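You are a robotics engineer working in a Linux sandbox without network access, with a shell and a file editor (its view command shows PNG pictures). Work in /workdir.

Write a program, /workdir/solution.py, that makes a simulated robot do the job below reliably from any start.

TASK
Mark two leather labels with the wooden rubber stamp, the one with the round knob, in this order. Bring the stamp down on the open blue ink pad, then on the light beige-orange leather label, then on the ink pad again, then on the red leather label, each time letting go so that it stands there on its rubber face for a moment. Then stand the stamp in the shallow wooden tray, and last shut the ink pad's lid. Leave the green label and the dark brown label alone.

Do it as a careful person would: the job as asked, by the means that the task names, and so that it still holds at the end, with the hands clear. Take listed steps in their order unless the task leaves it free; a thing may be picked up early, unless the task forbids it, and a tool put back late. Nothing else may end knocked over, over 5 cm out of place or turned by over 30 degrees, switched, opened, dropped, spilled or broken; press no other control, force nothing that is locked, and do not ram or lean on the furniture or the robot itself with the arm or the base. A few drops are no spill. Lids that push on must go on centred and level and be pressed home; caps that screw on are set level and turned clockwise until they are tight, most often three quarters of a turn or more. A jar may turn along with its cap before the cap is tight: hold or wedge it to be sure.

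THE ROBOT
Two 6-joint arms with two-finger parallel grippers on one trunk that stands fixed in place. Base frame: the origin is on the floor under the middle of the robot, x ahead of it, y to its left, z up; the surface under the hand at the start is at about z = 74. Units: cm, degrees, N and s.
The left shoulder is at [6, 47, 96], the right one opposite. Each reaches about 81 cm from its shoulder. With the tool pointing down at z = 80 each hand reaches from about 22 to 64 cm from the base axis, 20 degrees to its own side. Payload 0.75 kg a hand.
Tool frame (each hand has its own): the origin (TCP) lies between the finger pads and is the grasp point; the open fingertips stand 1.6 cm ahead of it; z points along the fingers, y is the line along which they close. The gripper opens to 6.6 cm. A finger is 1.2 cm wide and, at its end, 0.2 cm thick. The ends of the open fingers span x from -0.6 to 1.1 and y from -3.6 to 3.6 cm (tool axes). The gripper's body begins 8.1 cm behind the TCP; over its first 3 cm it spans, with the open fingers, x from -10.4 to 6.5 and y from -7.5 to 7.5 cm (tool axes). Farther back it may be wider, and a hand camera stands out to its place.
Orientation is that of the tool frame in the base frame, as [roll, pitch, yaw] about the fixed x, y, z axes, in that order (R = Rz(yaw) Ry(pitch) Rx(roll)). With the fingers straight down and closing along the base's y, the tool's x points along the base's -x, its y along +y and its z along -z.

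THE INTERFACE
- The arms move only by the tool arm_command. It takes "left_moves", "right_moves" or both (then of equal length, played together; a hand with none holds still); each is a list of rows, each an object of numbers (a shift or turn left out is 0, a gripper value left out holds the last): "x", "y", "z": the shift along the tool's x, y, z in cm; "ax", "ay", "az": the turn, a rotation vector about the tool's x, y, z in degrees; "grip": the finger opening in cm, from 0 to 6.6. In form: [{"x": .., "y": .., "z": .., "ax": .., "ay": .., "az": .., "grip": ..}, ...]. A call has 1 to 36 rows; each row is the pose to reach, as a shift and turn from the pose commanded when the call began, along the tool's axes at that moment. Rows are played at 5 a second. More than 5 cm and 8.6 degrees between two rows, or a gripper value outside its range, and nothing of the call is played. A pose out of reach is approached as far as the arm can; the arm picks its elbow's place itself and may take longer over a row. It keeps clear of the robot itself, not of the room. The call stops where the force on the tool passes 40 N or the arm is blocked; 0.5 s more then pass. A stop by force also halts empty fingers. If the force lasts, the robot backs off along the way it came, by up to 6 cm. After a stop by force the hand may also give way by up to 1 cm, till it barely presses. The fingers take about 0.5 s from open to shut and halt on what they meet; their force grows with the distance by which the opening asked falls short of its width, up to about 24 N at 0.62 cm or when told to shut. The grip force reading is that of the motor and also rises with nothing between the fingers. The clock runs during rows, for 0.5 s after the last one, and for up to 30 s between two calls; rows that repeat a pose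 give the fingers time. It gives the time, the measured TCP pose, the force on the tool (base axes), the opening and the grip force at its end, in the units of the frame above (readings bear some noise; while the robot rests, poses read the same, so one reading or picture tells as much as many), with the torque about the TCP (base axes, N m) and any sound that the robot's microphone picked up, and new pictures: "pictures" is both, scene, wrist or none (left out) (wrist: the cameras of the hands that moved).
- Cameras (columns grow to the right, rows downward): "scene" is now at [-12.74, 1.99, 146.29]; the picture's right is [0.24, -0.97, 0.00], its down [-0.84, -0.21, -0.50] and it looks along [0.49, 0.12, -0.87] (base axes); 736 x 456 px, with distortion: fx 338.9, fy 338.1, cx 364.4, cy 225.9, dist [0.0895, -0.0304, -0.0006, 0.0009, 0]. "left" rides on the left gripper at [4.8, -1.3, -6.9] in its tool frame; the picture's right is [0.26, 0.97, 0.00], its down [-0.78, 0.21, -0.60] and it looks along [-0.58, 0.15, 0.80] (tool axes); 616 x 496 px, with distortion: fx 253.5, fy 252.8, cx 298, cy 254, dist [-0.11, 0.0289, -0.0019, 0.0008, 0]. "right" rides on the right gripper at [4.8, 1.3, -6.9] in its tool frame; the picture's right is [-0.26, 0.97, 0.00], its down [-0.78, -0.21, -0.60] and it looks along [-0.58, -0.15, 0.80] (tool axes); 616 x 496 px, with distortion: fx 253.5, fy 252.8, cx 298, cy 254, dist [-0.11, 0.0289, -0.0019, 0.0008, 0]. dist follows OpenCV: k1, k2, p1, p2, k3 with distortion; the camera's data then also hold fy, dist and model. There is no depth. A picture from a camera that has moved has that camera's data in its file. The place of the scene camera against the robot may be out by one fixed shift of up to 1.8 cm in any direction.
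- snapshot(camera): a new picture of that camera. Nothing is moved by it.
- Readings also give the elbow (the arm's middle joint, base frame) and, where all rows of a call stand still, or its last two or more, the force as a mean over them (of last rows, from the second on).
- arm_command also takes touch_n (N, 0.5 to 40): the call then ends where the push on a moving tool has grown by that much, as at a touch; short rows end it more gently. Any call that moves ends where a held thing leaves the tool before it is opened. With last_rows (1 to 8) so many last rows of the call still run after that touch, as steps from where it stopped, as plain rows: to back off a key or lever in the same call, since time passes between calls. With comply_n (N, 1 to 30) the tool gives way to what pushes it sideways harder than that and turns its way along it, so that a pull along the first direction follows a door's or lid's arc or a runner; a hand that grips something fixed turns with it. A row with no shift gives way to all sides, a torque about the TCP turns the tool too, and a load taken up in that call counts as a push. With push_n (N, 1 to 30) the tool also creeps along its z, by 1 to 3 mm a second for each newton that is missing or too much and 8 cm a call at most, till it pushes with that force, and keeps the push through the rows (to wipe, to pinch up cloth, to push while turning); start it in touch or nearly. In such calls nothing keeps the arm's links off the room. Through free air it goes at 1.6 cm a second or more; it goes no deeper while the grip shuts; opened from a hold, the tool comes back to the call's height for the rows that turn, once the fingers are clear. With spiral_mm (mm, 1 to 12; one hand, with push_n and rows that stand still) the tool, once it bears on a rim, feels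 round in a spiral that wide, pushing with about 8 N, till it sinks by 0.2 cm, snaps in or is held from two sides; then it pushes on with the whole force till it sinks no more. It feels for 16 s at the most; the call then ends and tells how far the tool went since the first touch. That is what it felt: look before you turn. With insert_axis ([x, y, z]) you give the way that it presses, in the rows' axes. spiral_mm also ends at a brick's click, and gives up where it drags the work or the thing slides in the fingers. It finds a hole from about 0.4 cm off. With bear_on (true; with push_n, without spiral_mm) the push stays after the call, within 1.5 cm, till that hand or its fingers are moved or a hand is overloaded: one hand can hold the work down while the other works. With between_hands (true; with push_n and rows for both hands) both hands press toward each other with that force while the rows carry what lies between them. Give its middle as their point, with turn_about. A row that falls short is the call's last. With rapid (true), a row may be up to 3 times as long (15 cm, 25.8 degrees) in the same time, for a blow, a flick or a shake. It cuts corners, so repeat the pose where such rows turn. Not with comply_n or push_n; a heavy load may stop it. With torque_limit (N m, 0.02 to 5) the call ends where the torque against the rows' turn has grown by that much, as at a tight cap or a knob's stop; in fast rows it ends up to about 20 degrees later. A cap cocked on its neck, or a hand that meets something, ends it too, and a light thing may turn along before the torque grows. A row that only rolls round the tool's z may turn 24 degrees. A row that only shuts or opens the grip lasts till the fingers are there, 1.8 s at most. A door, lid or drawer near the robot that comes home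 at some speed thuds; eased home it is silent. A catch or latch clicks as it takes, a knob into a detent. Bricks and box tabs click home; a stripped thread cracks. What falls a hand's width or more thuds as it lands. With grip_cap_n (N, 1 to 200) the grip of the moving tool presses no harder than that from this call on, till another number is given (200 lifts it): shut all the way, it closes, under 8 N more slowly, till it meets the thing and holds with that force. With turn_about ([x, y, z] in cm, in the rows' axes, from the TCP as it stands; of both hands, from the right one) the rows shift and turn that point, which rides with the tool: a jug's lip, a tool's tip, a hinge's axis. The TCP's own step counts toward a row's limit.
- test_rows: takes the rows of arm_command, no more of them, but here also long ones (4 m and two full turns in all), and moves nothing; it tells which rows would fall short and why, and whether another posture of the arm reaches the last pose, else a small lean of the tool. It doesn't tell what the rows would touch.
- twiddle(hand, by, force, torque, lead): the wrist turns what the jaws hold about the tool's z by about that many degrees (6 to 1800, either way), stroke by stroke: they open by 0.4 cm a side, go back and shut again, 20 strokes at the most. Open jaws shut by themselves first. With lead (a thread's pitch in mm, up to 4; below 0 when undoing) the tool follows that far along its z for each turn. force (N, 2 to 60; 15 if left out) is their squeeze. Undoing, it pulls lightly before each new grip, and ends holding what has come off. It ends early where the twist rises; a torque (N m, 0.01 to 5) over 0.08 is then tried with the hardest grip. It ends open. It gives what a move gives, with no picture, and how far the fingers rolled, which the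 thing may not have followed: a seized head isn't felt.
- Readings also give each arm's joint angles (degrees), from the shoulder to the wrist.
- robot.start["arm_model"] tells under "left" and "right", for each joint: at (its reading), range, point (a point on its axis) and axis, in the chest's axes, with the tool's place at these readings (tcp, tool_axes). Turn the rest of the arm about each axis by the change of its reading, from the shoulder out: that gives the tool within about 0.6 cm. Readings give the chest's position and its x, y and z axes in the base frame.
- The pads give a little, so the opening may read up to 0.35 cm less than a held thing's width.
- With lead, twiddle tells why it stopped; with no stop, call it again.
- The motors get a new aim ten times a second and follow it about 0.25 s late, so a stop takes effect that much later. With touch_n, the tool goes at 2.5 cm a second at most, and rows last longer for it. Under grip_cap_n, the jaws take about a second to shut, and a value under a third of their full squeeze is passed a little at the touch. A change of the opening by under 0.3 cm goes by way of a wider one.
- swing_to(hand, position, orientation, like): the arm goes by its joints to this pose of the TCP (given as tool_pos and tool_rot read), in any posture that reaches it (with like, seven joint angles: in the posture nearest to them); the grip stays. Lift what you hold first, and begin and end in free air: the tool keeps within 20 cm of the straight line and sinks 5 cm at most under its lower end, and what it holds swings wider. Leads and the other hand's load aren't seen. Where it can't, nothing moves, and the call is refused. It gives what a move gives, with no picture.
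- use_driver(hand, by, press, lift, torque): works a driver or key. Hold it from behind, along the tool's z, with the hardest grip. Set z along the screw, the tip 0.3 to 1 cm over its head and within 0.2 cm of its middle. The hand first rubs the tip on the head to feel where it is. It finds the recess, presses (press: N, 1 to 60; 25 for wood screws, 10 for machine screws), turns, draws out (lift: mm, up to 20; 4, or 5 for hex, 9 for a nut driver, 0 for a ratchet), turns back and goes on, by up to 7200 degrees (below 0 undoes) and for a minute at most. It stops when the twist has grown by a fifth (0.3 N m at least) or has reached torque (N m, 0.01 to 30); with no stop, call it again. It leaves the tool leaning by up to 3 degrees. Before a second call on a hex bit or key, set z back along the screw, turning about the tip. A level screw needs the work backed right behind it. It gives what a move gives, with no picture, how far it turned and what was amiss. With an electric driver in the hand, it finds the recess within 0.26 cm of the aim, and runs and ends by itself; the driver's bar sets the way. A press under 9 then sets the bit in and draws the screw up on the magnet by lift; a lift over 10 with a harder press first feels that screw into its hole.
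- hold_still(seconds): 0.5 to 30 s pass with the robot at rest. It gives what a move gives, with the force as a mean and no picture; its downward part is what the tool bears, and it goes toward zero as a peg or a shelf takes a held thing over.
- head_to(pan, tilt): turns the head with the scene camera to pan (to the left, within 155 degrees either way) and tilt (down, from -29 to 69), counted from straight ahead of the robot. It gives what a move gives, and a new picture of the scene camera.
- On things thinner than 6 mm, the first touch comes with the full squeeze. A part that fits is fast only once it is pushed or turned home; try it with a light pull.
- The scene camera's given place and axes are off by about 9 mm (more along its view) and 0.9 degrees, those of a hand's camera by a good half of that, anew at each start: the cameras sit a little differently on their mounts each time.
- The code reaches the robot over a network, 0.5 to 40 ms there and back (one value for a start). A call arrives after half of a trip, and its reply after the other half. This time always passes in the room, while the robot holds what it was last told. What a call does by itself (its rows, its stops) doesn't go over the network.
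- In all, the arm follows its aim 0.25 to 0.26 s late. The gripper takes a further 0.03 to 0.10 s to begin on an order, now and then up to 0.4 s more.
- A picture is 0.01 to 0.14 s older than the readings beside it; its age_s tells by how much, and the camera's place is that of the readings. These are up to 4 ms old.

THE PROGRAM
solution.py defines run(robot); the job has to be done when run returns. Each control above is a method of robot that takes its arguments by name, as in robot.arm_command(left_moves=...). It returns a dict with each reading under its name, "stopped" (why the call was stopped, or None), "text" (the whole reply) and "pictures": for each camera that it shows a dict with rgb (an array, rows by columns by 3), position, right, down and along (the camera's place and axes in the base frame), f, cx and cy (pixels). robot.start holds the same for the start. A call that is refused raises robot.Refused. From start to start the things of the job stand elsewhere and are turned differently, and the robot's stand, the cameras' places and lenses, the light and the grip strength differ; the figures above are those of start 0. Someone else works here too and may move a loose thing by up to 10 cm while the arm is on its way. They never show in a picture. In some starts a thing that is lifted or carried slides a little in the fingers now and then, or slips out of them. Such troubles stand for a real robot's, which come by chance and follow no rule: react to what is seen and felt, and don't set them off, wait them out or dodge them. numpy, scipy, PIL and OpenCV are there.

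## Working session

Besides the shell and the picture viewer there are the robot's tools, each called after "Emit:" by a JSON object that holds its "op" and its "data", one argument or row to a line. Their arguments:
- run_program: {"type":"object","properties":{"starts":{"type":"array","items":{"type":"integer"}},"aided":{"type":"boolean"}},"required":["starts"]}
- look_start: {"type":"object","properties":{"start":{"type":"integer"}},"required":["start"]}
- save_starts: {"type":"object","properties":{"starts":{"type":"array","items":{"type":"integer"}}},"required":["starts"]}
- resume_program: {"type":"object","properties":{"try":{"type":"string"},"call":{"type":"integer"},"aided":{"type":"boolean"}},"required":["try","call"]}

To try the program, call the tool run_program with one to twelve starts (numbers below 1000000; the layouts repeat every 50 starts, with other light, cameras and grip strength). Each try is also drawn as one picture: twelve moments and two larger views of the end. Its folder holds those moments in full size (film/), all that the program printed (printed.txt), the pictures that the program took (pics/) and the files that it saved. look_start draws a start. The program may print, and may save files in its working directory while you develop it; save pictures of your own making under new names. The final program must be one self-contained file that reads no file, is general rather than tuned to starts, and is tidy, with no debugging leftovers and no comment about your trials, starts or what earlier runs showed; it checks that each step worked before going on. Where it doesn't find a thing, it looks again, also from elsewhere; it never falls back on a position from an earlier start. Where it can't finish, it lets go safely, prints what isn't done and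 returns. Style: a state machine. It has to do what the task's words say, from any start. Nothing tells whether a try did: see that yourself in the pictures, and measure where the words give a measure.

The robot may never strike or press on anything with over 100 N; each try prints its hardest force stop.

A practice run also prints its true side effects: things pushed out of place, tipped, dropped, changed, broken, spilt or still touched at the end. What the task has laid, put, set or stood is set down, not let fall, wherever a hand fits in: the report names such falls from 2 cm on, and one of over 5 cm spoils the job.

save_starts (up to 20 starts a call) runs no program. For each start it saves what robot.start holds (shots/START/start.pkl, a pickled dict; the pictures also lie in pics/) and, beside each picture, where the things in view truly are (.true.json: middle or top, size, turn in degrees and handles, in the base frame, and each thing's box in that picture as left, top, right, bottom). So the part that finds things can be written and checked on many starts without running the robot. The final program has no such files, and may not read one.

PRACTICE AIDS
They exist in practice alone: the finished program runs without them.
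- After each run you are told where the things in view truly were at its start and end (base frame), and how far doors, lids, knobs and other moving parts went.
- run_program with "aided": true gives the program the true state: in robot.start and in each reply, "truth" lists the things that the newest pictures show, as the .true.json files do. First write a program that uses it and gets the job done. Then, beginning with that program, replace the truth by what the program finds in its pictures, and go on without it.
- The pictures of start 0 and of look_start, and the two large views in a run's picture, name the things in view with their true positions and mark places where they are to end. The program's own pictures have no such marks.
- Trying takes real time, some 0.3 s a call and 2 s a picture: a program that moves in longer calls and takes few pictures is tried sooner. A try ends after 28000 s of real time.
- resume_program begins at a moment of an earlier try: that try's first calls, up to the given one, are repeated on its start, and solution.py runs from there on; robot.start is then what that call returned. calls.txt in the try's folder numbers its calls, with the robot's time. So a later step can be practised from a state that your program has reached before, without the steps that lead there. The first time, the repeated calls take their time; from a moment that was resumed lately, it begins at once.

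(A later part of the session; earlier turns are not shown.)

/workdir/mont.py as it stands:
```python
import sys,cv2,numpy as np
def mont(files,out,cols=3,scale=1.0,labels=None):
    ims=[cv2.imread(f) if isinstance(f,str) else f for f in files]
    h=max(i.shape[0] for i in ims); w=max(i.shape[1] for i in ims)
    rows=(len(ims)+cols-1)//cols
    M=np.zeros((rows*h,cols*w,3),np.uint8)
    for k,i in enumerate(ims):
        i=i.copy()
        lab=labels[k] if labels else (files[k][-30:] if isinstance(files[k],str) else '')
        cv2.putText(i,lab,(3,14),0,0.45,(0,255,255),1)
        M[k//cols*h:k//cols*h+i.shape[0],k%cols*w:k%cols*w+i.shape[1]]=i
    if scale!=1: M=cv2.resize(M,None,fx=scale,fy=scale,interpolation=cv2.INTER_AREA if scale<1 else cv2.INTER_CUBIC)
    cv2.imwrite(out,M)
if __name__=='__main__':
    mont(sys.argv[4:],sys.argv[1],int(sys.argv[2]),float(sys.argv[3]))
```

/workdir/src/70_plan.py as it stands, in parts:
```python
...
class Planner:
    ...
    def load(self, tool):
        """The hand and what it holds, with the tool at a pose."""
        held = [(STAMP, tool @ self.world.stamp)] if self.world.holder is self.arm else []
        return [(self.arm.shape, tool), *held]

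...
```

```bash
cd /workdir && cat src/70*
```

```text
# ---------------------------------------------------------------------------
# Planning
# ---------------------------------------------------------------------------

# seat: where the stamp's foot belongs; play: how far from there it may go; room: the area that the
# foot must keep to; skew: the angle from which it looks askew; near: how close counts as on it.
Station = namedtuple("Station", "seat play room skew near")
ON_LABEL = Station([0, 0, 0.33], (0, 0), (9.0, 9.0), 7, 1.1)
STATIONS = {
    "pad": Station([0, -0.1, 1.3], (1.0, 0), (4.6, 3.6), 20, 2.0),
    "tray": Station([0, 0, 0.45], (2.6, 1.8), (6.0, 3.5), 70, 3.8),
    "beige label": ON_LABEL,
    "red label": ON_LABEL,
}
# grasp: the tool's pose in the stamp's axes; seat: the pose that the stamp is to be given.
Plan = namedtuple("Plan", "cost grasp seat", defaults=(None, None))
Stroke = namedtuple("Stroke", "cost tools")
AJAR = 5.0
HOVER = 3.0
TILTS = (0, 10, 20, 30, 38, 45, 52, 58)
BLOCK_GRASPS = np.array([make_pose(rot_z(end) @ [-2.0, 0, 0.5], tool_rotation(end, tilt)) @ make_pose([-0.9, 0, -1.5])
                         for end in (0, 180) for tilt in (38, 43, 48)])
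HAND_OVER_COST = 3.0
PUT_ASIDE_COST = 50.0
DIRECTIONS = tool_rotation(*grid(range(0, 360, 6), range(0, 181, 6)).T)[:, :, 2].T.astype(np.float32)


def extents(things, sense=1):
    """How far each convex part of (shape, pose) pairs extends in every direction."""
    return np.array([(sense * apply(pose, part).astype(np.float32) @ DIRECTIONS).max(axis=0)
                     for shape, pose in things for part in shape.parts])


def gap(things, obstacles):
    """The least distance between things and obstacles, which are given by their extents."""
    return -float((extents(things, -1)[:, None] + obstacles).min(axis=2).max())


def crowding(clearance):
    return np.inf if clearance < 0.5 else 3 * ramp(clearance, 2.0, 0.5) ** 2


def backed_off(tool):
    return shifted(tool, 1.5 * UP - 5.0 * tool[..., :3, 2])


def jostling(grasp, other):
    """The cost of two hands' nearness while both hold the stamp."""
    if grasp[:3, 2] @ other[:3, 2] > 0.2:
        return np.inf
    return crowding(gap([(hand_shape(AJAR), grasp)], extents([(hand_shape(AJAR), other)])) - 0.3)


def cheapest(costs, surcharge):
    """The index with the least cost plus surcharge, which is slow to work out, and that sum."""
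    best, least = None, np.inf
    for flat in np.argsort(costs, axis=None):
        index = np.unravel_index(flat, costs.shape)
        if costs[index] >= least - 0.1:
            break
        total = costs[index] + surcharge(*index)
        if total < least:
            best, least = index, total
    return best, least


class Planner:
    """Chooses one arm's postures and routes among the things as they now stand."""

    def __init__(self, world, arm):
        self.world, self.arm = world, arm
        self.other = next(other for other in world.arms.values() if other is not arm)
        self.fixtures = extents([(ROBOT_BASE, np.eye(4))] + [
            (world.shape(name), world.pose(name)) for name in ("pad", "tray", "row counter") if name in world.known])
        self._crowdings = {}

    def _crowding(self, tool, stamp):
        """The cost of a hand's nearness to things as it takes or leaves the stamp."""
        key = (tool.round(2) + 0.0).tobytes()
        if key not in self._crowdings:
            hand = hand_shape(AJAR)
            floor = min(apply(tool, part)[:, 2].min() for part in hand.parts[2:]) - TABLE_Z - 1.0
            self._crowdings[key] = crowding(min(floor, gap([(hand, tool), (hand, backed_off(tool))], self.fixtures)))
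        if np.isinf(self._crowdings[key]):
            return np.inf
        return self._crowdings[key] + min(crowding(gap([(STAMP, shifted(stamp, HOVER * UP))], self.fixtures)), 10)

    def _middle(self, name):
        """Where the stamp's foot belongs. It overhangs a label, so there it shifts away from close neighbours."""
        if STATIONS[name] is not ON_LABEL:
            return STATIONS[name].seat
        shifts = grid(around(0.6, 0.15), around(0.6, 0.15), [0])
        feet = self.world.pose(name) @ make_pose(shifts)
        best, _ = cheapest(np.where(norm(shifts, axis=1) < 0.65, norm(shifts, axis=1), np.inf),
                           lambda index: 3 * ramp(gap([(STAMP_FOOT, feet[index])], self.fixtures), 0.5, -0.5))
        return shifts[best] + ON_LABEL.seat

    def seats(self, name):
        """Poses for the stamp in a station's axes, and what speaks against each."""
        station = STATIONS[name]
        options = grid(around(station.play[0], 1.3), around(station.play[1], 1.0), range(0, 360, 5))
        spans = np.abs(rot_z(options[:, 2])[:, :2, :2]) @ [3.1, 1.6]
        options = options[np.all(np.abs(options[:, :2]) + spans <= station.room, axis=1)]
        askew = np.abs(wrap(options[:, 2], 180)) / station.skew
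        costs = np.minimum(askew, askew ** 2) + (norm(options[:, :2], axis=1) / 1.4) ** 2
        return make_pose(options * [1, 1, 0] + self._middle(name), rot_z(options[:, 2])), costs

    def grasps(self):
        """Poses for the tool in the stamp's axes, and what speaks against each."""
        if not self.world.stamp_fallen:
            headings, tilts = grid(range(0, 360, 5), TILTS).T
            return make_pose(KNOB, tool_rotation(headings, tilts)), ((tilts - 8) / 35) ** 2
        headings, tilts = grid(range(0, 360, 10), around(56, 8)).T
        rotations = self.world.pose("stamp")[:3, :3].T @ tool_rotation(headings, tilts)
        grasps = make_pose(KNOB, rotations) @ make_pose([0, 0, -0.4])
        skews = np.abs(lean(rotations[:, :, 1]) - 90)
        possible = (skews < 40) & (lean(-rotations[:, :, 2]) < 130)  # clear of the neck, and of the block
        return grasps[possible], ((tilts / 60) ** 2 + (skews / 25) ** 2)[possible]

    def pickups(self):
        """The grasps that are possible where the stamp now is, and their costs."""
        stamp = self.world.pose("stamp")
        grasps, costs = self.grasps()
        costs = costs + strain(self.arm.solve(stamp @ grasps))
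        costs += [self._crowding(stamp @ grasp, stamp) if np.isfinite(cost) else 0
                  for grasp, cost in zip(grasps, costs)]
        return grasps[np.isfinite(costs)], costs[np.isfinite(costs)]

    def delivery(self, name, grasps, grasp_costs=0.0, slack=0.0):
        """The best of some grasps and the best seat for setting the stamp on a station."""
        seats, seat_costs = self.seats(name)
        stamps = self.world.pose(name) @ seats
        tools = stamps[:, None] @ grasps
        costs = seat_costs[:, None] + grasp_costs + strain(self.arm.solve(tools), slack)
        best, cost = cheapest(costs, lambda seat, grasp: self._crowding(tools[seat, grasp], stamps[seat]))
        return Plan(cost, grasps[best[1]], seats[best[0]]) if best else Plan(np.inf)

    def takeovers(self, name):
        """What it costs the other hand to set the stamp on a station, for each grasp on the block."""
        planner = Planner(self.world, self.other)
        return np.array([planner.delivery(name, grasp[None]).cost for grasp in BLOCK_GRASPS])

    def transfer(self, name):
        """The best way of taking the stamp to a station; a plan without a seat needs a new hold on the way."""
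        grasps, costs = self.pickups()
        if not len(grasps):
            return Plan(np.inf)
        direct = self.delivery(name, grasps, costs)
        if direct.cost < 2 * HAND_OVER_COST:
            return direct
        best, cost = cheapest(costs[:, None] + self.takeovers(name) + HAND_OVER_COST,
                              lambda own, other: jostling(grasps[own], BLOCK_GRASPS[other]))
        costs = costs + lean(-grasps[:, :3, 2]) / 10 + PUT_ASIDE_COST
        plans = direct, Plan(cost, best and grasps[best[0]]), Plan(costs.min(), grasps[costs.argmin()])
        return min(plans, key=lambda plan: plan.cost)

    def meeting(self, name):
        """Where to hold out the stamp, and the other hand's grasp for taking it on to a station."""
        hold = inv(self.world.stamp)
        grasp_costs = self.takeovers(name) + [jostling(hold, grasp) for grasp in BLOCK_GRASPS]
        x, y, height, slant, turn = grid(range(28, 53, 4), range(-20, 21, 4), [HOVER, 6, 10, 14], [0, 15, 30],
                                         range(0, 360, 10)).T
        stamps = make_pose(np.c_[x, y, TABLE_Z + height], rot_y(-slant) @ rot_z(turn))
        costs = strain(self.arm.solve(stamps @ hold)) + 0.4 * height + slant / 15
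        for _, pose in self.world.things("stamp"):
            costs += 2 * ramp(np.hypot(x - pose[0, 3], y - pose[1, 3]), 12, 4)
        stamps, costs = stamps[np.isfinite(costs)], costs[np.isfinite(costs)]
        tools = stamps[:, None] @ BLOCK_GRASPS

        def surcharge(place, grasp):
            return sum(self._crowding(tool, stamps[place]) for tool in (stamps[place] @ hold, tools[place, grasp]))

        best, cost = cheapest(costs[:, None] + grasp_costs + strain(self.other.solve(tools)), surcharge)
        return Plan(cost, BLOCK_GRASPS[best[1]], stamps[best[0]]) if best else Plan(np.inf)

    def bare_patch(self):
        """A pose for the held stamp on bare table: upright if the hold allows it, else lying crosswise."""
        rolls = make_pose(rotation=rot_z(np.array([0, 180])))
        stances = np.vstack([turned(stance, 360) for stance in (np.eye(4), *np.vstack(STAMP_LYING[:, None] @ rolls))])
        places = grid(range(24, 53, 3), range(-39, 40, 3), [TABLE_Z])
        patch = grid(around(4, 1), around(4, 1), [0])
        bare = np.array([self.world.views["scene"].colour_at("white", place + patch).mean() for place in places])
        stamps = shifted(stances, places[:, None])
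        tools = stamps @ inv(self.world.stamp)
        place_costs = 30 * (1 - bare) + 0.05 * (norm(places - origin(self.arm.pose), axis=1) + np.abs(places[:, 1]))
        stance_costs = lean(stances[:, :3, 2]) / 6 + 8 * np.abs(stances[:, 0, 2])
        best, _ = cheapest(place_costs[:, None] + stance_costs + strain(self.arm.solve(tools), slack=7),
                           lambda place, stance: self._crowding(tools[place, stance], stamps[place, stance]))
        if best is None:
            raise Setback("there is no room to put the stamp down")
        return stamps[best]

    def load(self, tool):
        """The hand and what it holds, with the tool at a pose."""
        held = [(STAMP, tool @ self.world.stamp)] if self.world.holder is self.arm else []
        return [(self.arm.shape, tool), *held]

    def lookout(self, name, tool):
        """A tool pose near the given one from which neither hand nor stamp hides a thing."""
        view = copy(self.world.views[self.arm.side])
        shifts = grid(around(9, 3), around(9, 3), [HOVER + 1, HOVER + 4, HOVER + 8])
        tools = shifted(tool, shifts)
        costs = (0.15 * norm(shifts, axis=1) + 0.08 * distance(tools, self.arm.pose)
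                 + 0.3 * strain(self.arm.solve(tools), slack=7))
        shape, pose = self.world.shape(name), self.world.pose(name)
        dispensable = 0 if STATIONS[name] is ON_LABEL else 0.35

        def surcharge(index):
            view.pose = tools[index] @ view.mount
            load = self.load(tools[index])
            points = apply(pose, view.outline(shape, pose, 60)[0])
            hidden = 1 - view.in_sight(points, load + self.world.things(name, "stamp")).mean()
            return 8 * ramp(hidden, dispensable, 1) + crowding(gap(load, self.fixtures) - 0.7)

        best, _ = cheapest(costs, surcharge)
        return tools[best] if best else shifted(tool, HOVER * UP)

    def route(self, goal):
        """Postures that lead to the goal's, on the lowest way that is clear."""
        arm, world = self.arm, self.world
        others = [(self.other.shape, self.other.pose)]
        if world.holder is not arm and "stamp" in world.known:
            others.append((STAMP, world.pose("stamp")))
        obstacles = np.vstack([self.fixtures, extents([(CLUTTER, np.eye(4)), *others])])
        ends = np.array([arm.joints, goal])
        tools = arm.forward(ends)
        end_gaps = np.array([gap(self.load(tool), obstacles) for tool in tools])
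        routes = []
        for level in origin(tools)[:, 2].max() + np.array([-np.inf, 0, 2.5, 5, 7.5, 10, 13, 17]):
            raised = [arm.solve_near(shifted(tool, (level - origin(tool)[2]) * UP), joints)
                      for tool, joints in zip(tools, ends) if level > origin(tool)[2] + 0.5]
            stops = [ends[0], *raised, goal]
            path = [joints for leg in zip(stops, stops[1:]) for joints in arm.between(*leg, 2.2)]
            spare = min(gap(self.load(tool), obstacles) - min(2.0, *(end_gaps - 0.4 + 0.1 * distance(tools, tool)))
                        for tool in arm.forward(np.array(path)))
            if spare >= 0:
                return path
            routes.append((spare, path))
        spare, path = max(routes, key=lambda route: route[0])
        if spare < -1.0:
            raise Setback(f"the {arm.side} arm has no clear way")
        return path

    def lid_stroke(self):
        """Tool poses, in the pad's axes, that push the lid over along its arc with shut fingers."""
        world = self.world
        angles = np.arange(world.lid_angle + 22, 25 if world.lid_angle > 50 else -6, -5.5)
        spokes = rot_x(-angles) @ -LEFTWARD
        spokes[:, 2] = np.sin(np.radians(np.minimum(angles, LID_OPEN + 5)))  # the way up to the lid is level
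        slopes = rot_x(-np.minimum(angles, 90))
        arc = HINGE + LID_LENGTH * spokes + slopes @ [0, 2.1, 1.0]
        places, headings, tilts = grid([0, -3.5, 3.5], range(0, 360, 10), TILTS).T
        tips = make_pose(arc + places[:, None, None] * AHEAD, tool_rotation(headings, tilts)[:, None])
        strokes = world.pose("pad") @ tips @ make_pose([-0.3, 0, -1.5])
        costs = strain(self.arm.solve(strokes), slack=6).max(axis=1) + (tilts / 25) ** 2 + np.abs(places)
        hand, rest = hand_shape(0.0), extents([(ROBOT_BASE, np.eye(4)), *world.things("pad")])

        def surcharge(index):
            stroke = strokes[index]
            return (crowding(gap([(hand, stroke[0]), (hand, shifted(stroke[0], HOVER * UP))], self.fixtures))
                    + crowding(gap([(hand, tool) for tool in stroke[::4]], rest)))

        best, cost = cheapest(costs, surcharge)
        return Stroke(cost, best and inv(world.pose("pad")) @ strokes[best])
```

```bash
cd /workdir && cat src/80*
```

```text
# ---------------------------------------------------------------------------
# The job
# ---------------------------------------------------------------------------

STEPS = ("pad", "beige label", "pad", "red label", "tray")


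class State(Enum):
    PREPARE = auto()
    SURVEY = auto()
    APPROACH = auto()
    GRASP = auto()
    HAND_OVER = auto()
    CARRY = auto()
    SET_DOWN = auto()
    LET_STAND = auto()
    PUT_ASIDE = auto()
    SHUT_LID = auto()
    CHECK_LID = auto()
    CHECK_TRAY = auto()
    RECOVER = auto()
    GIVE_UP = auto()
    DONE = auto()


def has_moved(before, after):
    return distance(before, after) > 1.5 or angle_between(before, after) > 12


def place_words(name):
    return f"{'in' if name == 'tray' else 'on'} the {name}"


class Job:
    """The state machine. Each state has a method of its name, which returns the next state."""

    MOST_SETBACKS = 14
    MOST_REPEATS = 4
    MOST_STATES = 160

    def __init__(self, robot):
        self.link = Link(robot)
        self.arms = {side: Arm(self.link, side) for side in SIDES}
        self.world = World(self.link, self.arms)
        self.arm = self.arms["right"]
        self.step = 0
        self.plan = None
        self.setbacks = []

    def run(self):
        state = State.PREPARE
        for count in itertools.count():
            try:
                state = getattr(self, state.name.lower())()
            except Setback as setback:
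                print(f"{state.name}: {setback}")
                repeats = self.setbacks.count((self.step, str(setback)))
                self.setbacks.append((self.step, str(setback)))
                state = State.RECOVER if repeats < self.MOST_REPEATS else State.GIVE_UP
            if state is State.DONE:
                return
            if len(self.setbacks) > self.MOST_SETBACKS or count > self.MOST_STATES:
                state = State.GIVE_UP

    @property
    def station(self):
        return STEPS[self.step]

    @property
    def planner(self):
        return Planner(self.world, self.arm)

    # States

    def prepare(self):
        """Look over the table with all cameras, and take the hands aside."""
        self.link.call("head_to", pan=3, tilt=50)
        for arm in self.arms.values():
            if arm.opening < OPEN - 0.1:
                arm.grip(OPEN)
        for camera in CAMERAS:
            self.world.look(camera, set(SHAPES) - self.world.known)
        self._park(*self.arms.values())
        self.world.look("scene", SHAPES)
        return State.SURVEY

    def survey(self):
        """Find what is needed and not known, and take up the job where it stands."""
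        if not self._find(*{"pad", "stamp", *STEPS[self.step:]} - self.world.known):
            return State.GIVE_UP
        if self.step == len(STEPS):
            return State.SHUT_LID if self.world.lid_angle else State.CHECK_LID
        return State.CARRY if self.world.holder else State.APPROACH

    def approach(self):
        """Bring a hand before the knob, and see that the stamp is still there."""
        world = self.world
        if STATIONS[self.station] is ON_LABEL and not self._stamp_on("pad"):
            self.step -= 1  # a stamp that has stood elsewhere needs fresh ink
        planned = world.pose("stamp")
        if not self._face_stamp(self.station):
            world.known.remove("stamp")
            raise Setback(f"no hand can take the stamp to the {self.station}")
        if not self._sees("stamp") or has_moved(planned, world.pose("stamp")):
            return State.SURVEY
        return State.GRASP

    def grasp(self):
        """Shut the fingers on the knob, and lift."""
        self._take_hold(self.plan.grasp)
        self.arm.glide(shifted(self.arm.pose, (HOVER + 0.5) * UP))
        self._check_hold()
        return State.HAND_OVER if self.plan.seat is None else State.CARRY

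    def hand_over(self):
        """Hold the stamp out, and let the other hand take it by the block."""
        giver, taker = self.arm, self.planner.other
        meeting = self.planner.meeting(self.station)
        if meeting.seat is None:
            return State.PUT_ASIDE
        taker.grip(AJAR)
        self._travel(giver, meeting.seat @ inv(self.world.stamp))
        self._check_hold()
        self.arm = taker
        self._travel(taker, backed_off(self.world.pose("stamp") @ meeting.grasp))
        if "stamp" not in self.world.look(taker.side, {"stamp"}):
            raise Setback("the other hand does not see the stamp")
        self._take_hold(meeting.grasp)
        self._let_go(giver)
        self._park(giver)
        self._check_hold()
        return State.CARRY

    def carry(self):
        """Take the stamp close to its station, and look at both."""
        if not self._choose_seat():
            return State.HAND_OVER
        planned = self._seated_tool()
        self._travel(self.arm, self.planner.lookout(self.station, planned))
        if self.station not in self._check_hold(self.station) and not self._find(self.station):
            return State.SURVEY
        return State.CARRY if has_moved(planned, self._seated_tool()) else State.SET_DOWN

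    def set_down(self):
        """Hold the stamp level over its seat, and lower it till it bears."""
        if not self._choose_seat():
            return State.HAND_OVER
        arm, planned = self.arm, self._seated_tool()
        self._travel(arm, shifted(planned, HOVER * UP))
        arm.settle(shifted(planned, 1.2 * UP))
        for _ in range(3):
            seen = self._check_hold(self.station)
            planned, earlier = self._seated_tool(), planned
            if has_moved(planned, earlier):
                arm.glide(shifted(arm.pose, HOVER * UP))
                return State.CARRY
            arm.settle(shifted(planned, 0.8 * UP))
            if "stamp" in seen and distance(planned, earlier) < 0.4:
                break
        arm.lower(planned)
        self._check_hold()
        miss = origin(self.world.pose("stamp")) - origin(self._seat())
        if miss[2] > 0.45 + 0.1 * min(len(self.setbacks), 4):  # the leeway grows, in case the height is misjudged
            raise Setback("the stamp stopped above its seat")
        if norm(miss[:2]) > 0.6 * STATIONS[self.station].near or not self._stamp_on(self.station):
            raise Setback("the stamp came down off its seat")
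        return State.LET_STAND

    def let_stand(self):
        """Let go, draw back, and see that the stamp stands where it should."""
        self._let_go(self.arm)
        self.link.call("hold_still", seconds=1.0)
        seen = self.world.look(self.arm.side, {"stamp", self.station})
        if self.station not in seen:  # it is under the stamp, unless it shows elsewhere
            self.world.look("scene", {self.station})
        if not self._find(*{"stamp"} - seen) or not self._stamp_on(self.station):
            raise Setback(f"the stamp does not stand {place_words(self.station)}")
        print(f"The stamp stood {place_words(self.station)}.")
        self.step += 1
        return State.SURVEY

    def put_aside(self):
        """Put the stamp down on a bare patch of the table."""
        self._park(self.planner.other)
        tool = self.planner.bare_patch() @ inv(self.world.stamp)
        self._travel(self.arm, shifted(tool, HOVER * UP))
        self.arm.lower(tool)
        self._let_go(self.arm)
        self._sees("stamp")
        return State.SURVEY

    def shut_lid(self):
        """Push the lid over from behind."""
        world = self.world
        self.arm, stroke = self._best_arm(Planner.lid_stroke)
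        if stroke.tools is None:
            self._find("pad")
            raise Setback("no hand can get behind the lid")
        arm, planned = self.arm, world.pose("pad")
        self._clear_the_way()
        self._travel(arm, shifted(planned @ stroke.tools[len(stroke.tools) // 2], 7 * UP))
        if not self._find("pad") or has_moved(planned, world.pose("pad")):
            return State.SURVEY
        arm.grip(0.0)
        self._travel(arm, shifted(world.pose("pad") @ stroke.tools[0], 6 * UP))
        world.look(arm.side, {"pad"})
        if has_moved(planned, world.pose("pad")):
            return State.SURVEY
        first, *rest = world.pose("pad") @ stroke.tools
        arm.settle(first)
        arm.trace(rest)
        world.lid_angle = 0
        arm.glide(shifted(backed_off(arm.pose), 4 * UP), stride=2.0)
        arm.grip(AJAR)
        return State.CHECK_LID

    def check_lid(self):
        """See that the lid is shut."""
        if not any(self.world.measure_lid(camera) for camera in self._viewpoints()):
            return State.GIVE_UP
        if self.world.lid_angle:
            raise Setback("the lid is not shut")
        print("The ink pad's lid is shut.")
        return State.CHECK_TRAY

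    def check_tray(self):
        """See that the stamp still stands in the tray, and take the hands clear."""
        if "stamp" not in self.world.look("scene", {"stamp"}):
            self._face_stamp("tray")
            self._find("stamp")
        if not self._stamp_on("tray"):
            self.step = STEPS.index("tray")
            raise Setback("the stamp no longer stands in the tray")
        self._park(*self.arms.values())
        print("The job is done.")
        return State.DONE

    def recover(self):
        """Get the working hand free, and find out what became of the stamp."""
        world = self.world
        self.link.call("hold_still", seconds=1.0)
        dropped = world.holder and world.holder.opening < 1.0
        if dropped:
            self._let_go(world.holder)
        low = origin(self.arm.pose)[2] < TABLE_Z + 12
        if world.holder is self.arm:
            self.arm.glide(shifted(self.arm.pose, 1.5 * low * UP))
        elif world.holder or low:
            self._let_go(self.arm)
        if world.holder:
            self.arm = world.holder
            self._park(self.planner.other)
            self._check_hold()
        elif dropped:
            self._sees("stamp")
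        else:
            world.look(self.arm.side, {"stamp"})
        return State.SURVEY

    def give_up(self):
        """Let go safely, and tell what is left to do."""
        self.arm = self.world.holder or self.arm
        for put_down in (self.put_aside, self._put_down_here):
            with suppress(Setback):
                if self.world.holder:
                    put_down()
        for arm in self.arms.values():
            with suppress(Setback):
                self._park(arm)
        left = [f"standing the stamp {place_words(name)}" for name in STEPS[self.step:]]
        print("Not done:", ", ".join([*left, "seeing the ink pad's lid shut"]))
        return State.DONE

    # Moving

    def _travel(self, arm, tool):
        planner, goal = Planner(self.world, arm), arm.solve(tool)
        for _ in range(2):
            with suppress(FellShort):  # as it may where the wrist passes through straight
                arm.follow(planner.route(goal))
                return
        arm.follow(planner.route(goal))

    def _park(self, *arms):
        for arm in arms:
            rest = make_pose([33, 46 * arm.outward, 98], tool_rotation(-50 * arm.outward, 0))
            if distance(arm.pose, rest) > 4:
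                self._travel(arm, rest)

    def _clear_the_way(self):
        self._park(self.planner.other)
        if abs(self.arm.opening - AJAR) > 0.3:
            self.arm.grip(AJAR)

    def _face_stamp(self, station):
        """Choose hand and grasp for taking the stamp to a station, go before it, and tell whether any will do."""
        self.arm, self.plan = self._best_arm(lambda planner: planner.transfer(station))
        if self.plan.grasp is None:
            return False
        self._clear_the_way()
        self._travel(self.arm, backed_off(self.world.pose("stamp") @ self.plan.grasp))
        return True

    def _take_hold(self, grasp):
        """Centre the working hand on a grasp by sight, and shut its fingers."""
        world, arm = self.world, self.arm
        for _ in range(3):
            planned = world.pose("stamp")
            arm.settle(planned @ grasp)
            if "stamp" not in world.look(arm.side, {"stamp"}) or has_moved(planned, world.pose("stamp")):
                raise Setback("the stamp is not between the fingers")
            if distance(arm.pose, world.pose("stamp") @ grasp) < 0.3:
                break
        arm.grip(0.0)
        if not 2.2 < arm.opening < 3.5:
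            raise Setback("the fingers missed the stamp")
        world.hand_stamp_to(arm)

    def _let_go(self, arm):
        if self.world.holder is arm:
            self.world.hand_stamp_to(None)
        arm.grip(AJAR)
        arm.glide(backed_off(arm.pose))

    def _put_down_here(self):
        lowest = min(apply(self.world.pose("stamp"), part)[:, 2].min() for part in STAMP.parts)
        with suppress(Setback):
            self.arm.lower(shifted(self.arm.pose, (TABLE_Z + 2.0 - lowest) * UP), most=2.6)
        self._let_go(self.arm)

    # Choosing

    def _best_arm(self, make_plan):
        plans = {arm: make_plan(Planner(self.world, arm)) for arm in self.arms.values()}
        arm = min(plans, key=lambda arm: plans[arm].cost + 0.5 * (arm is not self.arm))
        return arm, plans[arm]

    def _choose_seat(self):
        self.plan = self.planner.delivery(self.station, inv(self.world.stamp)[None], slack=7)
        return self.plan.seat is not None

    def _seat(self):
        return self.world.pose(self.station) @ self.plan.seat

    def _seated_tool(self):
        return self._seat() @ inv(self.world.stamp)

    # Looking

    def _viewpoints(self):
        """Bring one camera after another into place, and name it."""
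        yield self.arm.side
        yield "scene"
        with suppress(Setback):
            self.arm.glide(shifted(backed_off(self.arm.pose), 7 * UP), stride=2.0)
            yield self.arm.side
        self._park(*self.arms.values())
        yield "scene"
        for place, heading in (([30, 26, 98], -30), ([46, 22, 98], -20), ([34, 14, 98], -80), ([44, 6, 98], -40)):
            for arm in self.arms.values():
                if arm is not self.world.holder:
                    self._travel(arm, make_pose(np.multiply(place, [1, arm.outward, 1]),
                                                tool_rotation(heading * arm.outward, 0)))
                    yield arm.side
                    self._park(arm)

    def _find(self, *names):
        """Look for things till all have been seen, and tell whether they have."""
        missing, viewpoints = set(names), self._viewpoints()
        while missing and (camera := next(viewpoints, None)):
            missing -= self.world.look(camera, missing)
        self._park(self.planner.other)
        self.world.known -= missing
        for name in missing:
            print(f"The {name} was not found.")
        return not missing

    def _sees(self, name):
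        """Look for a thing with the working hand; if it isn't seen, its place is forgotten."""
        if name not in self.world.look(self.arm.side, {name}):
            self.world.known.discard(name)
        return name in self.world.known

    def _check_hold(self, *wanted):
        """See how the stamp sits in the fingers, and name the things seen."""
        if self.arm.opening < 1.0:
            raise Setback("the stamp has left the fingers")
        return self.world.look(self.arm.side, {"stamp", *wanted})

    def _stamp_on(self, name):
        if not {"stamp", name} <= self.world.known:
            return False
        stamp, station = inv(self.world.pose(name)) @ self.world.pose("stamp"), STATIONS[name]
        return norm((origin(stamp) - station.seat)[:2]) < station.near and lean(stamp[:3, 2]) < 8


def run(robot):
    Job(robot).run()
```

```bash
cd /workdir && cat dev/replay.py dev/t_false2.py dev/s_false2.py dev/ed.py; cat build.sh lk.py; ls shots | tr '\n' ' '; ls runs | tr '\n' ' '
```

```text
exec(open('/workdir/dev/load.py').read())
import copy as _cp
class Fake:
    Refused=KeyError
    def __init__(s,l): s.start=l['readings']; s.l=l
    def snapshot(s,camera): return {'pictures':{camera:dict(s.l['picture'],rgb=cv2.imdecode(s.l['picture']['rgb'],1))}}
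_C={}
def log(run):
    if run not in _C: _C.clear(); _C[run]=pickle.load(open('/workdir/runs/%03d_start%d/log.pkl'%tuple(map(int,run.split('/'))),'rb'))
    return _C[run]
def restore(run,i):
    l=log(run)['looks'][i]; j=Job(Fake(l)); w=j.world; b=_cp.deepcopy(l['before'])
    w.filter.state,w.filter.covariance=b.pop('filter'); w.__dict__.update(b); w.holder=j.arms.get(l['holder'])
    for h in SIDES: j.arms[h].offsets=w.filter.value(h)[6:]
    w._sight_fingertips=lambda c:None
    return j,w,l
def _note(fn, tag):
    def g(self, camera, name, *a, **k):
        m = fn(self, camera, name, *a, **k); self.last=getattr(self,'last',{}); self.last[tag+name]=m
        if m.visible > .25 or tag: self.notes=getattr(self,'notes','')+(f" {tag}{name[:2]}{m.visible*9.9:.0f}/{m.support*100:.0f}")
        return m
    return g
World._track = _note(World._track, ''); World._seek = _note(World._seek, 'S:')
def relook(run,i):
    j,w,l=restore(run,i); seen=w.look(l['camera'],l['wanted']); return j,w,l,seen
def cropat(I,v,p,r,Z,out=400):
    x,y=((v.project(p)+.5)*Z).astype(int); r=int(r*v.scale(p)*Z); I=cv2.copyMakeBorder(I,1500,1500,1500,1500,0)
    return cv2.resize(I[y+1500-r:y+1500+r,x+1500-r:x+1500+r],(out,out),interpolation=cv2.INTER_CUBIC)
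# best false match of every job thing (seek away from its true place), and the true match, in the first looks and some later ones
exec(open('/workdir/dev/replay.py').read())
import glob
runs=[d.split('/')[-1] for d in sorted(glob.glob('/workdir/runs/02[2456]*'))]
runs=[f"{int(r[:3])}/{r.split('start')[1]}" for r in runs][int(sys.argv[1])::2]
out=[]
for run in runs:
    L=log(run)['looks']; true={n:L[-1]['poses'][n] for n in ('tray','red label','beige label')}; true['pad']=L[8]['poses']['pad']; true['stamp']=L[4]['poses']['stamp']
    for i in (0,1,2,3,4):
        j,w,l=restore(run,i); cam=l['camera']
        if run=='26/300010': w.known.discard('tray')
        w._take_picture(cam)
        for name in LANDMARKS:
            if name in w.known and is_plain(m:=w._track(cam,name,w.shape(name))): w._accept(cam,name,m)
        v=w.views[cam]; firm=w._freedom(cam,.3,.7,15)
        for n,p in true.items():
            far=norm((TILES-origin(p))[:,:2],axis=1)
            st=turned(np.eye(4),360 if n=='pad' else 180)
            f=seek(v,SHAPES[n],TILES[far>(16 if n in('tray','pad') else 8)],st,firm,w.things(n)); t=seek(v,SHAPES[n],TILES[far<8],st,firm,w.things(n))
            out.append((run,i,cam,n,f.visible,f.support,None if f.pose is None else origin(f.pose).round(0),t.visible,t.support))
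pickle.dump(out,open(f'/tmp/false_{sys.argv[2]}_{sys.argv[1]}.pkl','wb'))
import pickle,sys,numpy as np
O=sum((pickle.load(open(f'/tmp/false_{sys.argv[1]}_{k}.pkl','rb')) for k in (0,1)),[])
for n in ('tray','pad','stamp','red label','beige label'):
    R=[o for o in O if o[3]==n]; print(n)
    print('  false:',*[f"{o[0]}:{o[1]} {o[4]:.2f}/{o[5]:.2f}={o[5]*o[4]**.3:.2f} {o[6][:2]};" for o in sorted(R,key=lambda o:-o[5]*o[4]**.3*(o[4]>.5))[:5] if o[6] is not None])
    print('  true in look 3:',*[f"{o[0]} {o[7]:.2f}/{o[8]:.2f};" for o in sorted([o for o in R if o[1]==3],key=lambda o:o[8]*o[7]**.3)[:6]])
def sub(f,a,b):
    import glob
    f=glob.glob(f'/workdir/src/{f}*')[0] if '/' not in f else f
    s=open(f).read(); assert s.count(a)==1,(f,a,s.count(a)); open(f,'w').write(s.replace(a,b))
def cut(f,a,b,new):
    "replace from the start of a up to the start of b"
    import glob
    f=glob.glob(f'/workdir/src/{f}*')[0] if '/' not in f else f
    s=open(f).read(); assert s.count(a)==1,(a,s.count(a)); i=s.index(a); j=s.index(b,i+1) if b else len(s); open(f,'w').write(s[:i]+new+s[j:])
#!/bin/bash
# build.sh [final | fault "kind,kind" SEED]
cd /workdir; cat src/*.py > solution.py; [ "$1" = final ] || cat dev/wrap.py >> solution.py
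if [ "$1" = fault ]; then echo "KINDS='$2'.split(','); SEED=${3:-0}" >> solution.py; cat dev/fault.py >> solution.py; fi
python -m py_compile solution.py && wc -l solution.py
import sys,glob
from mont import mont
# lk.py cols scale RUN/START:a-b ...
files=[];names=[]
for a in sys.argv[3:]:
    if ':' in a: r,a=a.split(':'); run='/workdir/runs/%03d_start%d'%tuple(map(int,r.split('/')))
    for i in range(int(a.split('-')[0]),int(a.split('-')[-1])+1): files.append(f'{run}/look{i:02d}.jpg'); names.append(f'{r}:{i}')
mont(files,'view/a.png',int(sys.argv[1]),float(sys.argv[2]),names)
0 1 10 11 12 13 14 15 16 17 18 19 2 20 21 22 23 24 25 26 27 28 29 3 30 31 32 33 34 35 36 37 4 5 6 7 8 9 003_start0 004_start1 005_start1 006_start1 007_start1 008_start13 009_start1 009_start3 009_start4 009_start7 010_start0 010_start27 010_start33 011_start14 011_start16 011_start17 011_start2 011_start5 011_start6 011_start7 011_start9 012_start19 012_start21 012_start26 012_start28 012_start34 012_start35 012_start58 012_start60 012_start61 012_start62 012_start65 012_start68 013_start120 013_start122 013_start123 013_start124 013_start125 013_start129 013_start130 013_start131 014_start100 014_start101 014_start103 014_start104 014_start108 014_start110 015_start103 016_start104 016_start107 016_start111 016_start113 016_start115 016_start116 016_start118 016_start127 017_start104 017_start110 017_start111 017_start115 017_start116 017_start125 018_start154 018_start157 018_start160 018_start164 018_start166 018_start175 018_start182 018_start183 019_start156 019_start159 019_start162 019_start167 019_start169 019_start171 019_start186 019_start187 020_start170 021_start207 022_start200 022_start201 022_start202 022_start203 022_start204 022_start205 022_start206 022_start208 022_start209 022_start210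 022_start220 022_start236 023_start200 024_start5257 024_start5261 024_start5262 024_start5263 024_start5264 024_start5265 024_start5266 024_start5267 024_start5268 024_start5269 024_start5271 024_start5272 025_start71023 025_start71024 025_start71025 025_start71026 025_start71027 025_start71028 025_start71029 025_start71030 025_start71031 025_start71032 025_start71033 025_start71034 026_start300002 026_start300010 026_start300035 026_start300037 026_start5257 026_start5267 026_start71023 026_start71027 
```

```bash
cd /workdir && python lk.py 2 0.6 26/300010:0-3 && ls shots/10 shots/10/pics && python - <<'E'
import json,glob
f=glob.glob('/workdir/shots/10/**/*scene*.true.json',recursive=True)[0]
print(json.dumps(json.load(open(f)))[:3500])
E
```

```text
shots/10:
pics
start.pkl

shots/10/pics:
000_left.json
000_left.png
000_left.true.json
000_right.json
000_right.png
000_right.true.json
000_scene.json
000_scene.png
000_scene.true.json
{"time_s": 0.0, "things": [{"name": "rubber stamp", "centre": [30.6, -10.5, 77.9], "size": [6.2, 3.2, 7.8], "yaw": 154.0, "tilt": 0, "foot_top_z": [74.0, 81.8], "handles": [[30.6, -10.5, 80.1]], "box": [498, 292, 531, 328]}, {"name": "ink pad", "centre": [31.8, 9.3, 74.6], "size": [11.0, 7.2, 1.3], "yaw": 118.0, "tilt": 0, "foot_top_z": [74.0, 75.3], "box": [395, 258, 450, 290]}, {"name": "leather label", "centre": [35.8, 26.6, 74.2], "size": [4.8, 2.6, 0.4], "yaw": 14.0, "tilt": 0, "foot_top_z": [74.0, 74.3], "box": [352, 227, 366, 245]}, {"name": "leather label", "centre": [25.0, -1.3, 74.2], "size": [4.8, 2.6, 0.4], "yaw": 32.0, "tilt": 0, "foot_top_z": [74.0, 74.3], "box": [452, 308, 471, 333]}, {"name": "label tray", "top": [27.1, 34.4, 74.5], "size": [13.6, 8.6], "yaw": -88.0}, {"name": "ink pad lid", "centre": [26.8, 6.6, 78.7],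 "handles": [[25.2, 5.8, 82.3]], "moves": "turns", "axis": [0.47, -0.88, 0.0], "pivot": [28.5, 7.5, 75.2], "now": 115.0, "shut_open": [0.0, 115.0], "box": [400, 283, 460, 291]}, {"name": "row counter plus key", "centre": [43.4, 28.3, 76.0], "handles": [[43.4, 28.3, 76.2]], "moves": "slides", "axis": [0.0, 0.0, -1.0], "now": -0.0, "shut_open": [0.0, 0.2], "box": [360, 203, 370, 211]}, {"name": "row counter clear key", "centre": [43.4, 25.3, 76.0], "handles": [[43.4, 25.3, 76.2]], "moves": "slides", "axis": [0.0, 0.0, -1.0], "now": -0.0, "shut_open": [0.0, 0.2], "box": [374, 208, 379, 213]}, {"name": "leather label", "centre": [34.8, 38.0, 74.2], "size": [4.8, 2.6, 0.4], "yaw": -90.0, "tilt": 0, "foot_top_z": [74.0, 74.3], "box": [305, 217, 326, 231]}, {"name": "row counter", "centre": [45.3, 27.0, 74.9], "size": [6.4, 8.4, 1.9], "yaw": -90.0, "tilt": 0, "foot_top_z": [74.0, 75.9], "box": [356, 191, 389, 222]}, {"name": "pale yarn ball", "centre": [54.0, 47.8, 78.0], "size": [8.0, 8.0, 8.0], "yaw": -90.0, "tilt": 0, "foot_top_z": [74.0, 82.0], "box": [301, 137, 331, 170]}, {"name": "crochet hook", "centre": [62.8, 30.5, 82.5], "size": [14.9, 0.7, 0.5], "yaw": 9.0, "tilt": 90, "foot_top_z": [75.0, 89.9], "box": [386, 113, 390, 149]}, {"name": "crochet hook", "centre": [62.3, 27.0, 82.4], "size": [14.9, 0.9, 0.7], "yaw": 136.0, "tilt": 94, "foot_top_z": [75.0, 89.9], "box": [396, 119, 400, 152]}, {"name": "label tray", "centre": [27.1, 34.4, 74.7], "size": [15.0, 10.0, 1.4], "yaw": -88.0, "tilt": 0, "foot_top_z": [74.0, 75.4], "box": [274, 226, 350, 280]}, {"name": "leather label", "centre": [18.8, 8.0, 74.2], "size": [4.8, 2.6, 0.4], "yaw": -90.0, "tilt": 0, "foot_top_z": [74.0, 74.3]}, {"name": "pale yarn ball", "centre": [63.4, 45.0, 78.0], "size": [8.1, 8.1, 8.1], "yaw":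 -90.0, "tilt": 0, "foot_top_z": [74.0, 82.1], "box": [325, 121, 356, 150]}]}
```

View /workdir/view/a.png

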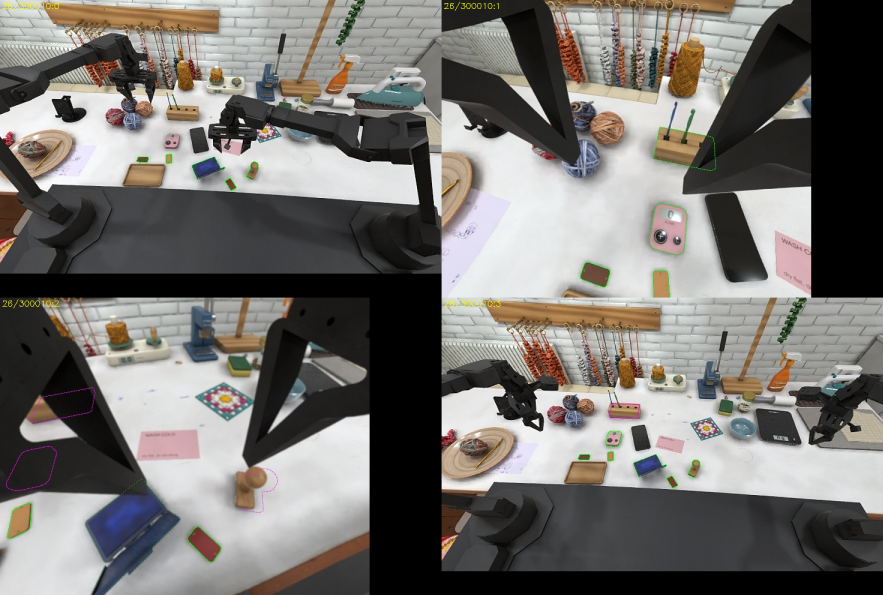

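```bash
cd /workdir && python - <<'E'
import json,glob,numpy as np
for s in range(38):
    T=[]
    for f in glob.glob(f'/workdir/shots/{s}/pics/*.true.json'): T+=json.load(open(f))['things']
    g=lambda n:sorted({tuple(t['centre'][:2]) for t in T if t['name']==n and 'centre' in t})
    print(s,'tray',g('label tray'),'pad',g('ink pad'),'st',g('rubber stamp'),'maxlab',max(x for x,y in g('leather label')),'hooks',g('crochet hook'))
E
python - <<'E'
import pickle,cv2,numpy as np
out=[]
for run,i in (('026_start300010',1),('024_start5263',0),('024_start5263',3),('026_start300010',3)):
    l=pickle.load(open(f'/workdir/runs/{run}/log.pkl','rb'))['looks'][i] if 0 else None
E
python lk.py 2 0.6 24/5263:0-3
```

```text
0 tray [(38.7, 26.0)] pad [(48.2, 6.6)] st [(42.2, -3.4)] maxlab 53.4 hooks []
1 tray [(29.6, 18.7)] pad [(35.3, -0.8)] st [(26.7, -18.3)] maxlab 42.2 hooks [(68.1, 17.0), (68.6, 20.5)]
2 tray [(27.4, 30.0)] pad [(30.7, 3.0)] st [(23.9, -19.7)] maxlab 41.2 hooks [(66.0, 22.0)]
3 tray [(35.8, 30.4)] pad [(44.2, 13.9)] st [(42.9, -6.5)] maxlab 54.0 hooks []
4 tray [(32.7, 19.0)] pad [(32.4, 0.5)] st [(29.9, -17.0)] maxlab 44.9 hooks [(69.5, 22.0), (70.0, 25.5)]
5 tray [(29.7, 23.2)] pad [(33.0, -0.1)] st [(25.7, -8.5)] maxlab 40.5 hooks [(67.9, 17.0), (68.4, 20.5)]
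6 tray [(39.5, 27.8)] pad [(49.1, 7.9)] st [(35.8, -4.0)] maxlab 62.2 hooks []
7 tray [(32.9, 28.6)] pad [(38.2, 14.9)] st [(44.8, -9.8)] maxlab 43.0 hooks []
8 tray [(28.8, 28.4)] pad [(39.8, 10.1)] st [(42.8, -14.2)] maxlab 49.7 hooks []
9 tray [(34.0, 14.8)] pad [(46.4, 4.4)] st [(46.7, -15.4)] maxlab 52.0 hooks []
10 tray [(27.1, 34.4)] pad [(31.8, 9.3)] st [(30.6, -10.5)] maxlab 35.8 hooks [(62.3, 27.0), (62.8, 30.5)]
11 tray [(27.8, 23.6)] pad [(32.5, 5.0)] st [(26.4, -9.0)] maxlab 40.9 hooks [(66.8, 27.0)]
12 tray [(32.5, 31.2)] pad [(35.4, 11.6)] st [(29.5, -7.3)] maxlab 54.3 hooks []
13 tray [(33.8, 23.5)] pad [(36.0, 6.3)] st [(28.4, -5.9)] maxlab 45.3 hooks []
14 tray [(29.7, 32.3)] pad [(41.4, 9.4)] st [(43.7, -4.1)] maxlab 53.9 hooks []
15 tray [(33.0, 19.8)] pad [(39.5, 5.3)] st [(34.5, -21.4)] maxlab 48.3 hooks []
16 tray [(30.3, 34.8)] pad [(37.8, 16.2)] st [(40.9, 3.9)] maxlab 43.1 hooks [(68.4, 27.0), (68.9, 30.5)]
17 tray [(37.7, 19.0)] pad [(37.9, 1.3)] st [(32.7, -22.9)] maxlab 55.5 hooks [(73.8, 22.0), (74.3, 25.5)]
18 tray [(34.8, 25.2)] pad [(38.7, 6.8)] st [(44.9, -9.5)] maxlab 45.0 hooks [(72.5, 22.0), (73.0, 25.5)]
19 tray [(30.6, 21.6)] pad [(41.9, 5.1)] st [(27.4, -0.2)] maxlab 48.1 hooks [(74.5, 25.2)]
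20 tray [(47.9, 16.1)] pad [(46.4, 1.3)] st [(46.4, -8.5)] maxlab 55.2 hooks []
21 tray [] pad [(34.4, 9.6)] st [(30.7, -5.0)] maxlab 48.7 hooks [(69.5, 26.3), (70.0, 29.8)]
22 tray [(31.5, 31.5)] pad [(35.4, 19.1)] st [(36.8, -5.7)] maxlab 48.6 hooks []
23 tray [(30.6, 13.0)] pad [(37.3, 0.4)] st [(33.1, -17.0)] maxlab 44.9 hooks [(70.4, 17.0), (70.9, 20.5)]
24 tray [] pad [(39.1, 5.6)] st [(37.7, -8.8)] maxlab 45.4 hooks [(71.3, 17.0), (71.8, 20.5)]
25 tray [(35.9, 29.1)] pad [(39.2, 6.1)] st [(34.7, -8.2)] maxlab 48.6 hooks [(73.9, 27.0), (74.4, 30.5)]
26 tray [(29.6, 21.9)] pad [(40.0, 0.7)] st [(30.5, -4.5)] maxlab 42.7 hooks [(70.2, 22.0)]
27 tray [(35.0, 24.4)] pad [(45.7, 2.2)] st [(31.6, -18.9)] maxlab 62.1 hooks []
28 tray [(33.7, 21.0)] pad [(39.6, 3.0)] st [(36.1, -17.7)] maxlab 46.7 hooks [(71.3, 22.0)]
29 tray [(34.7, 12.9)] pad [(39.2, -1.5)] st [(27.0, -20.3)] maxlab 42.4 hooks [(69.9, 17.0)]
30 tray [(32.3, 31.1)] pad [(39.5, 11.7)] st [(27.0, 5.8)] maxlab 47.3 hooks [(74.5, 31.5)]
31 tray [(29.0, 26.8)] pad [(36.9, -4.4)] st [(33.2, -20.4)] maxlab 39.9 hooks [(67.4, 22.0)]
32 tray [(40.9, 21.2)] pad [(45.7, 3.0)] st [(31.3, -16.6)] maxlab 52.0 hooks []
33 tray [(32.9, 26.3)] pad [(38.8, 3.8)] st [(35.3, -8.1)] maxlab 46.5 hooks [(68.0, 27.0)]
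34 tray [(29.8, 28.0)] pad [(39.4, 8.8)] st [(34.3, -5.0)] maxlab 59.4 hooks []
35 tray [(32.2, 27.0)] pad [(39.0, 10.9)] st [(41.6, 0.1)] maxlab 49.7 hooks []
36 tray [(25.4, 25.6)] pad [(32.2, 8.5)] st [(34.6, -14.1)] maxlab 40.2 hooks [(66.0, 27.0), (66.5, 30.5)]
37 tray [(27.0, 27.5)] pad [(31.0, -1.3)] st [(29.3, -12.7)] maxlab 38.9 hooks [(63.9, 22.0), (64.4, 25.5)]
```

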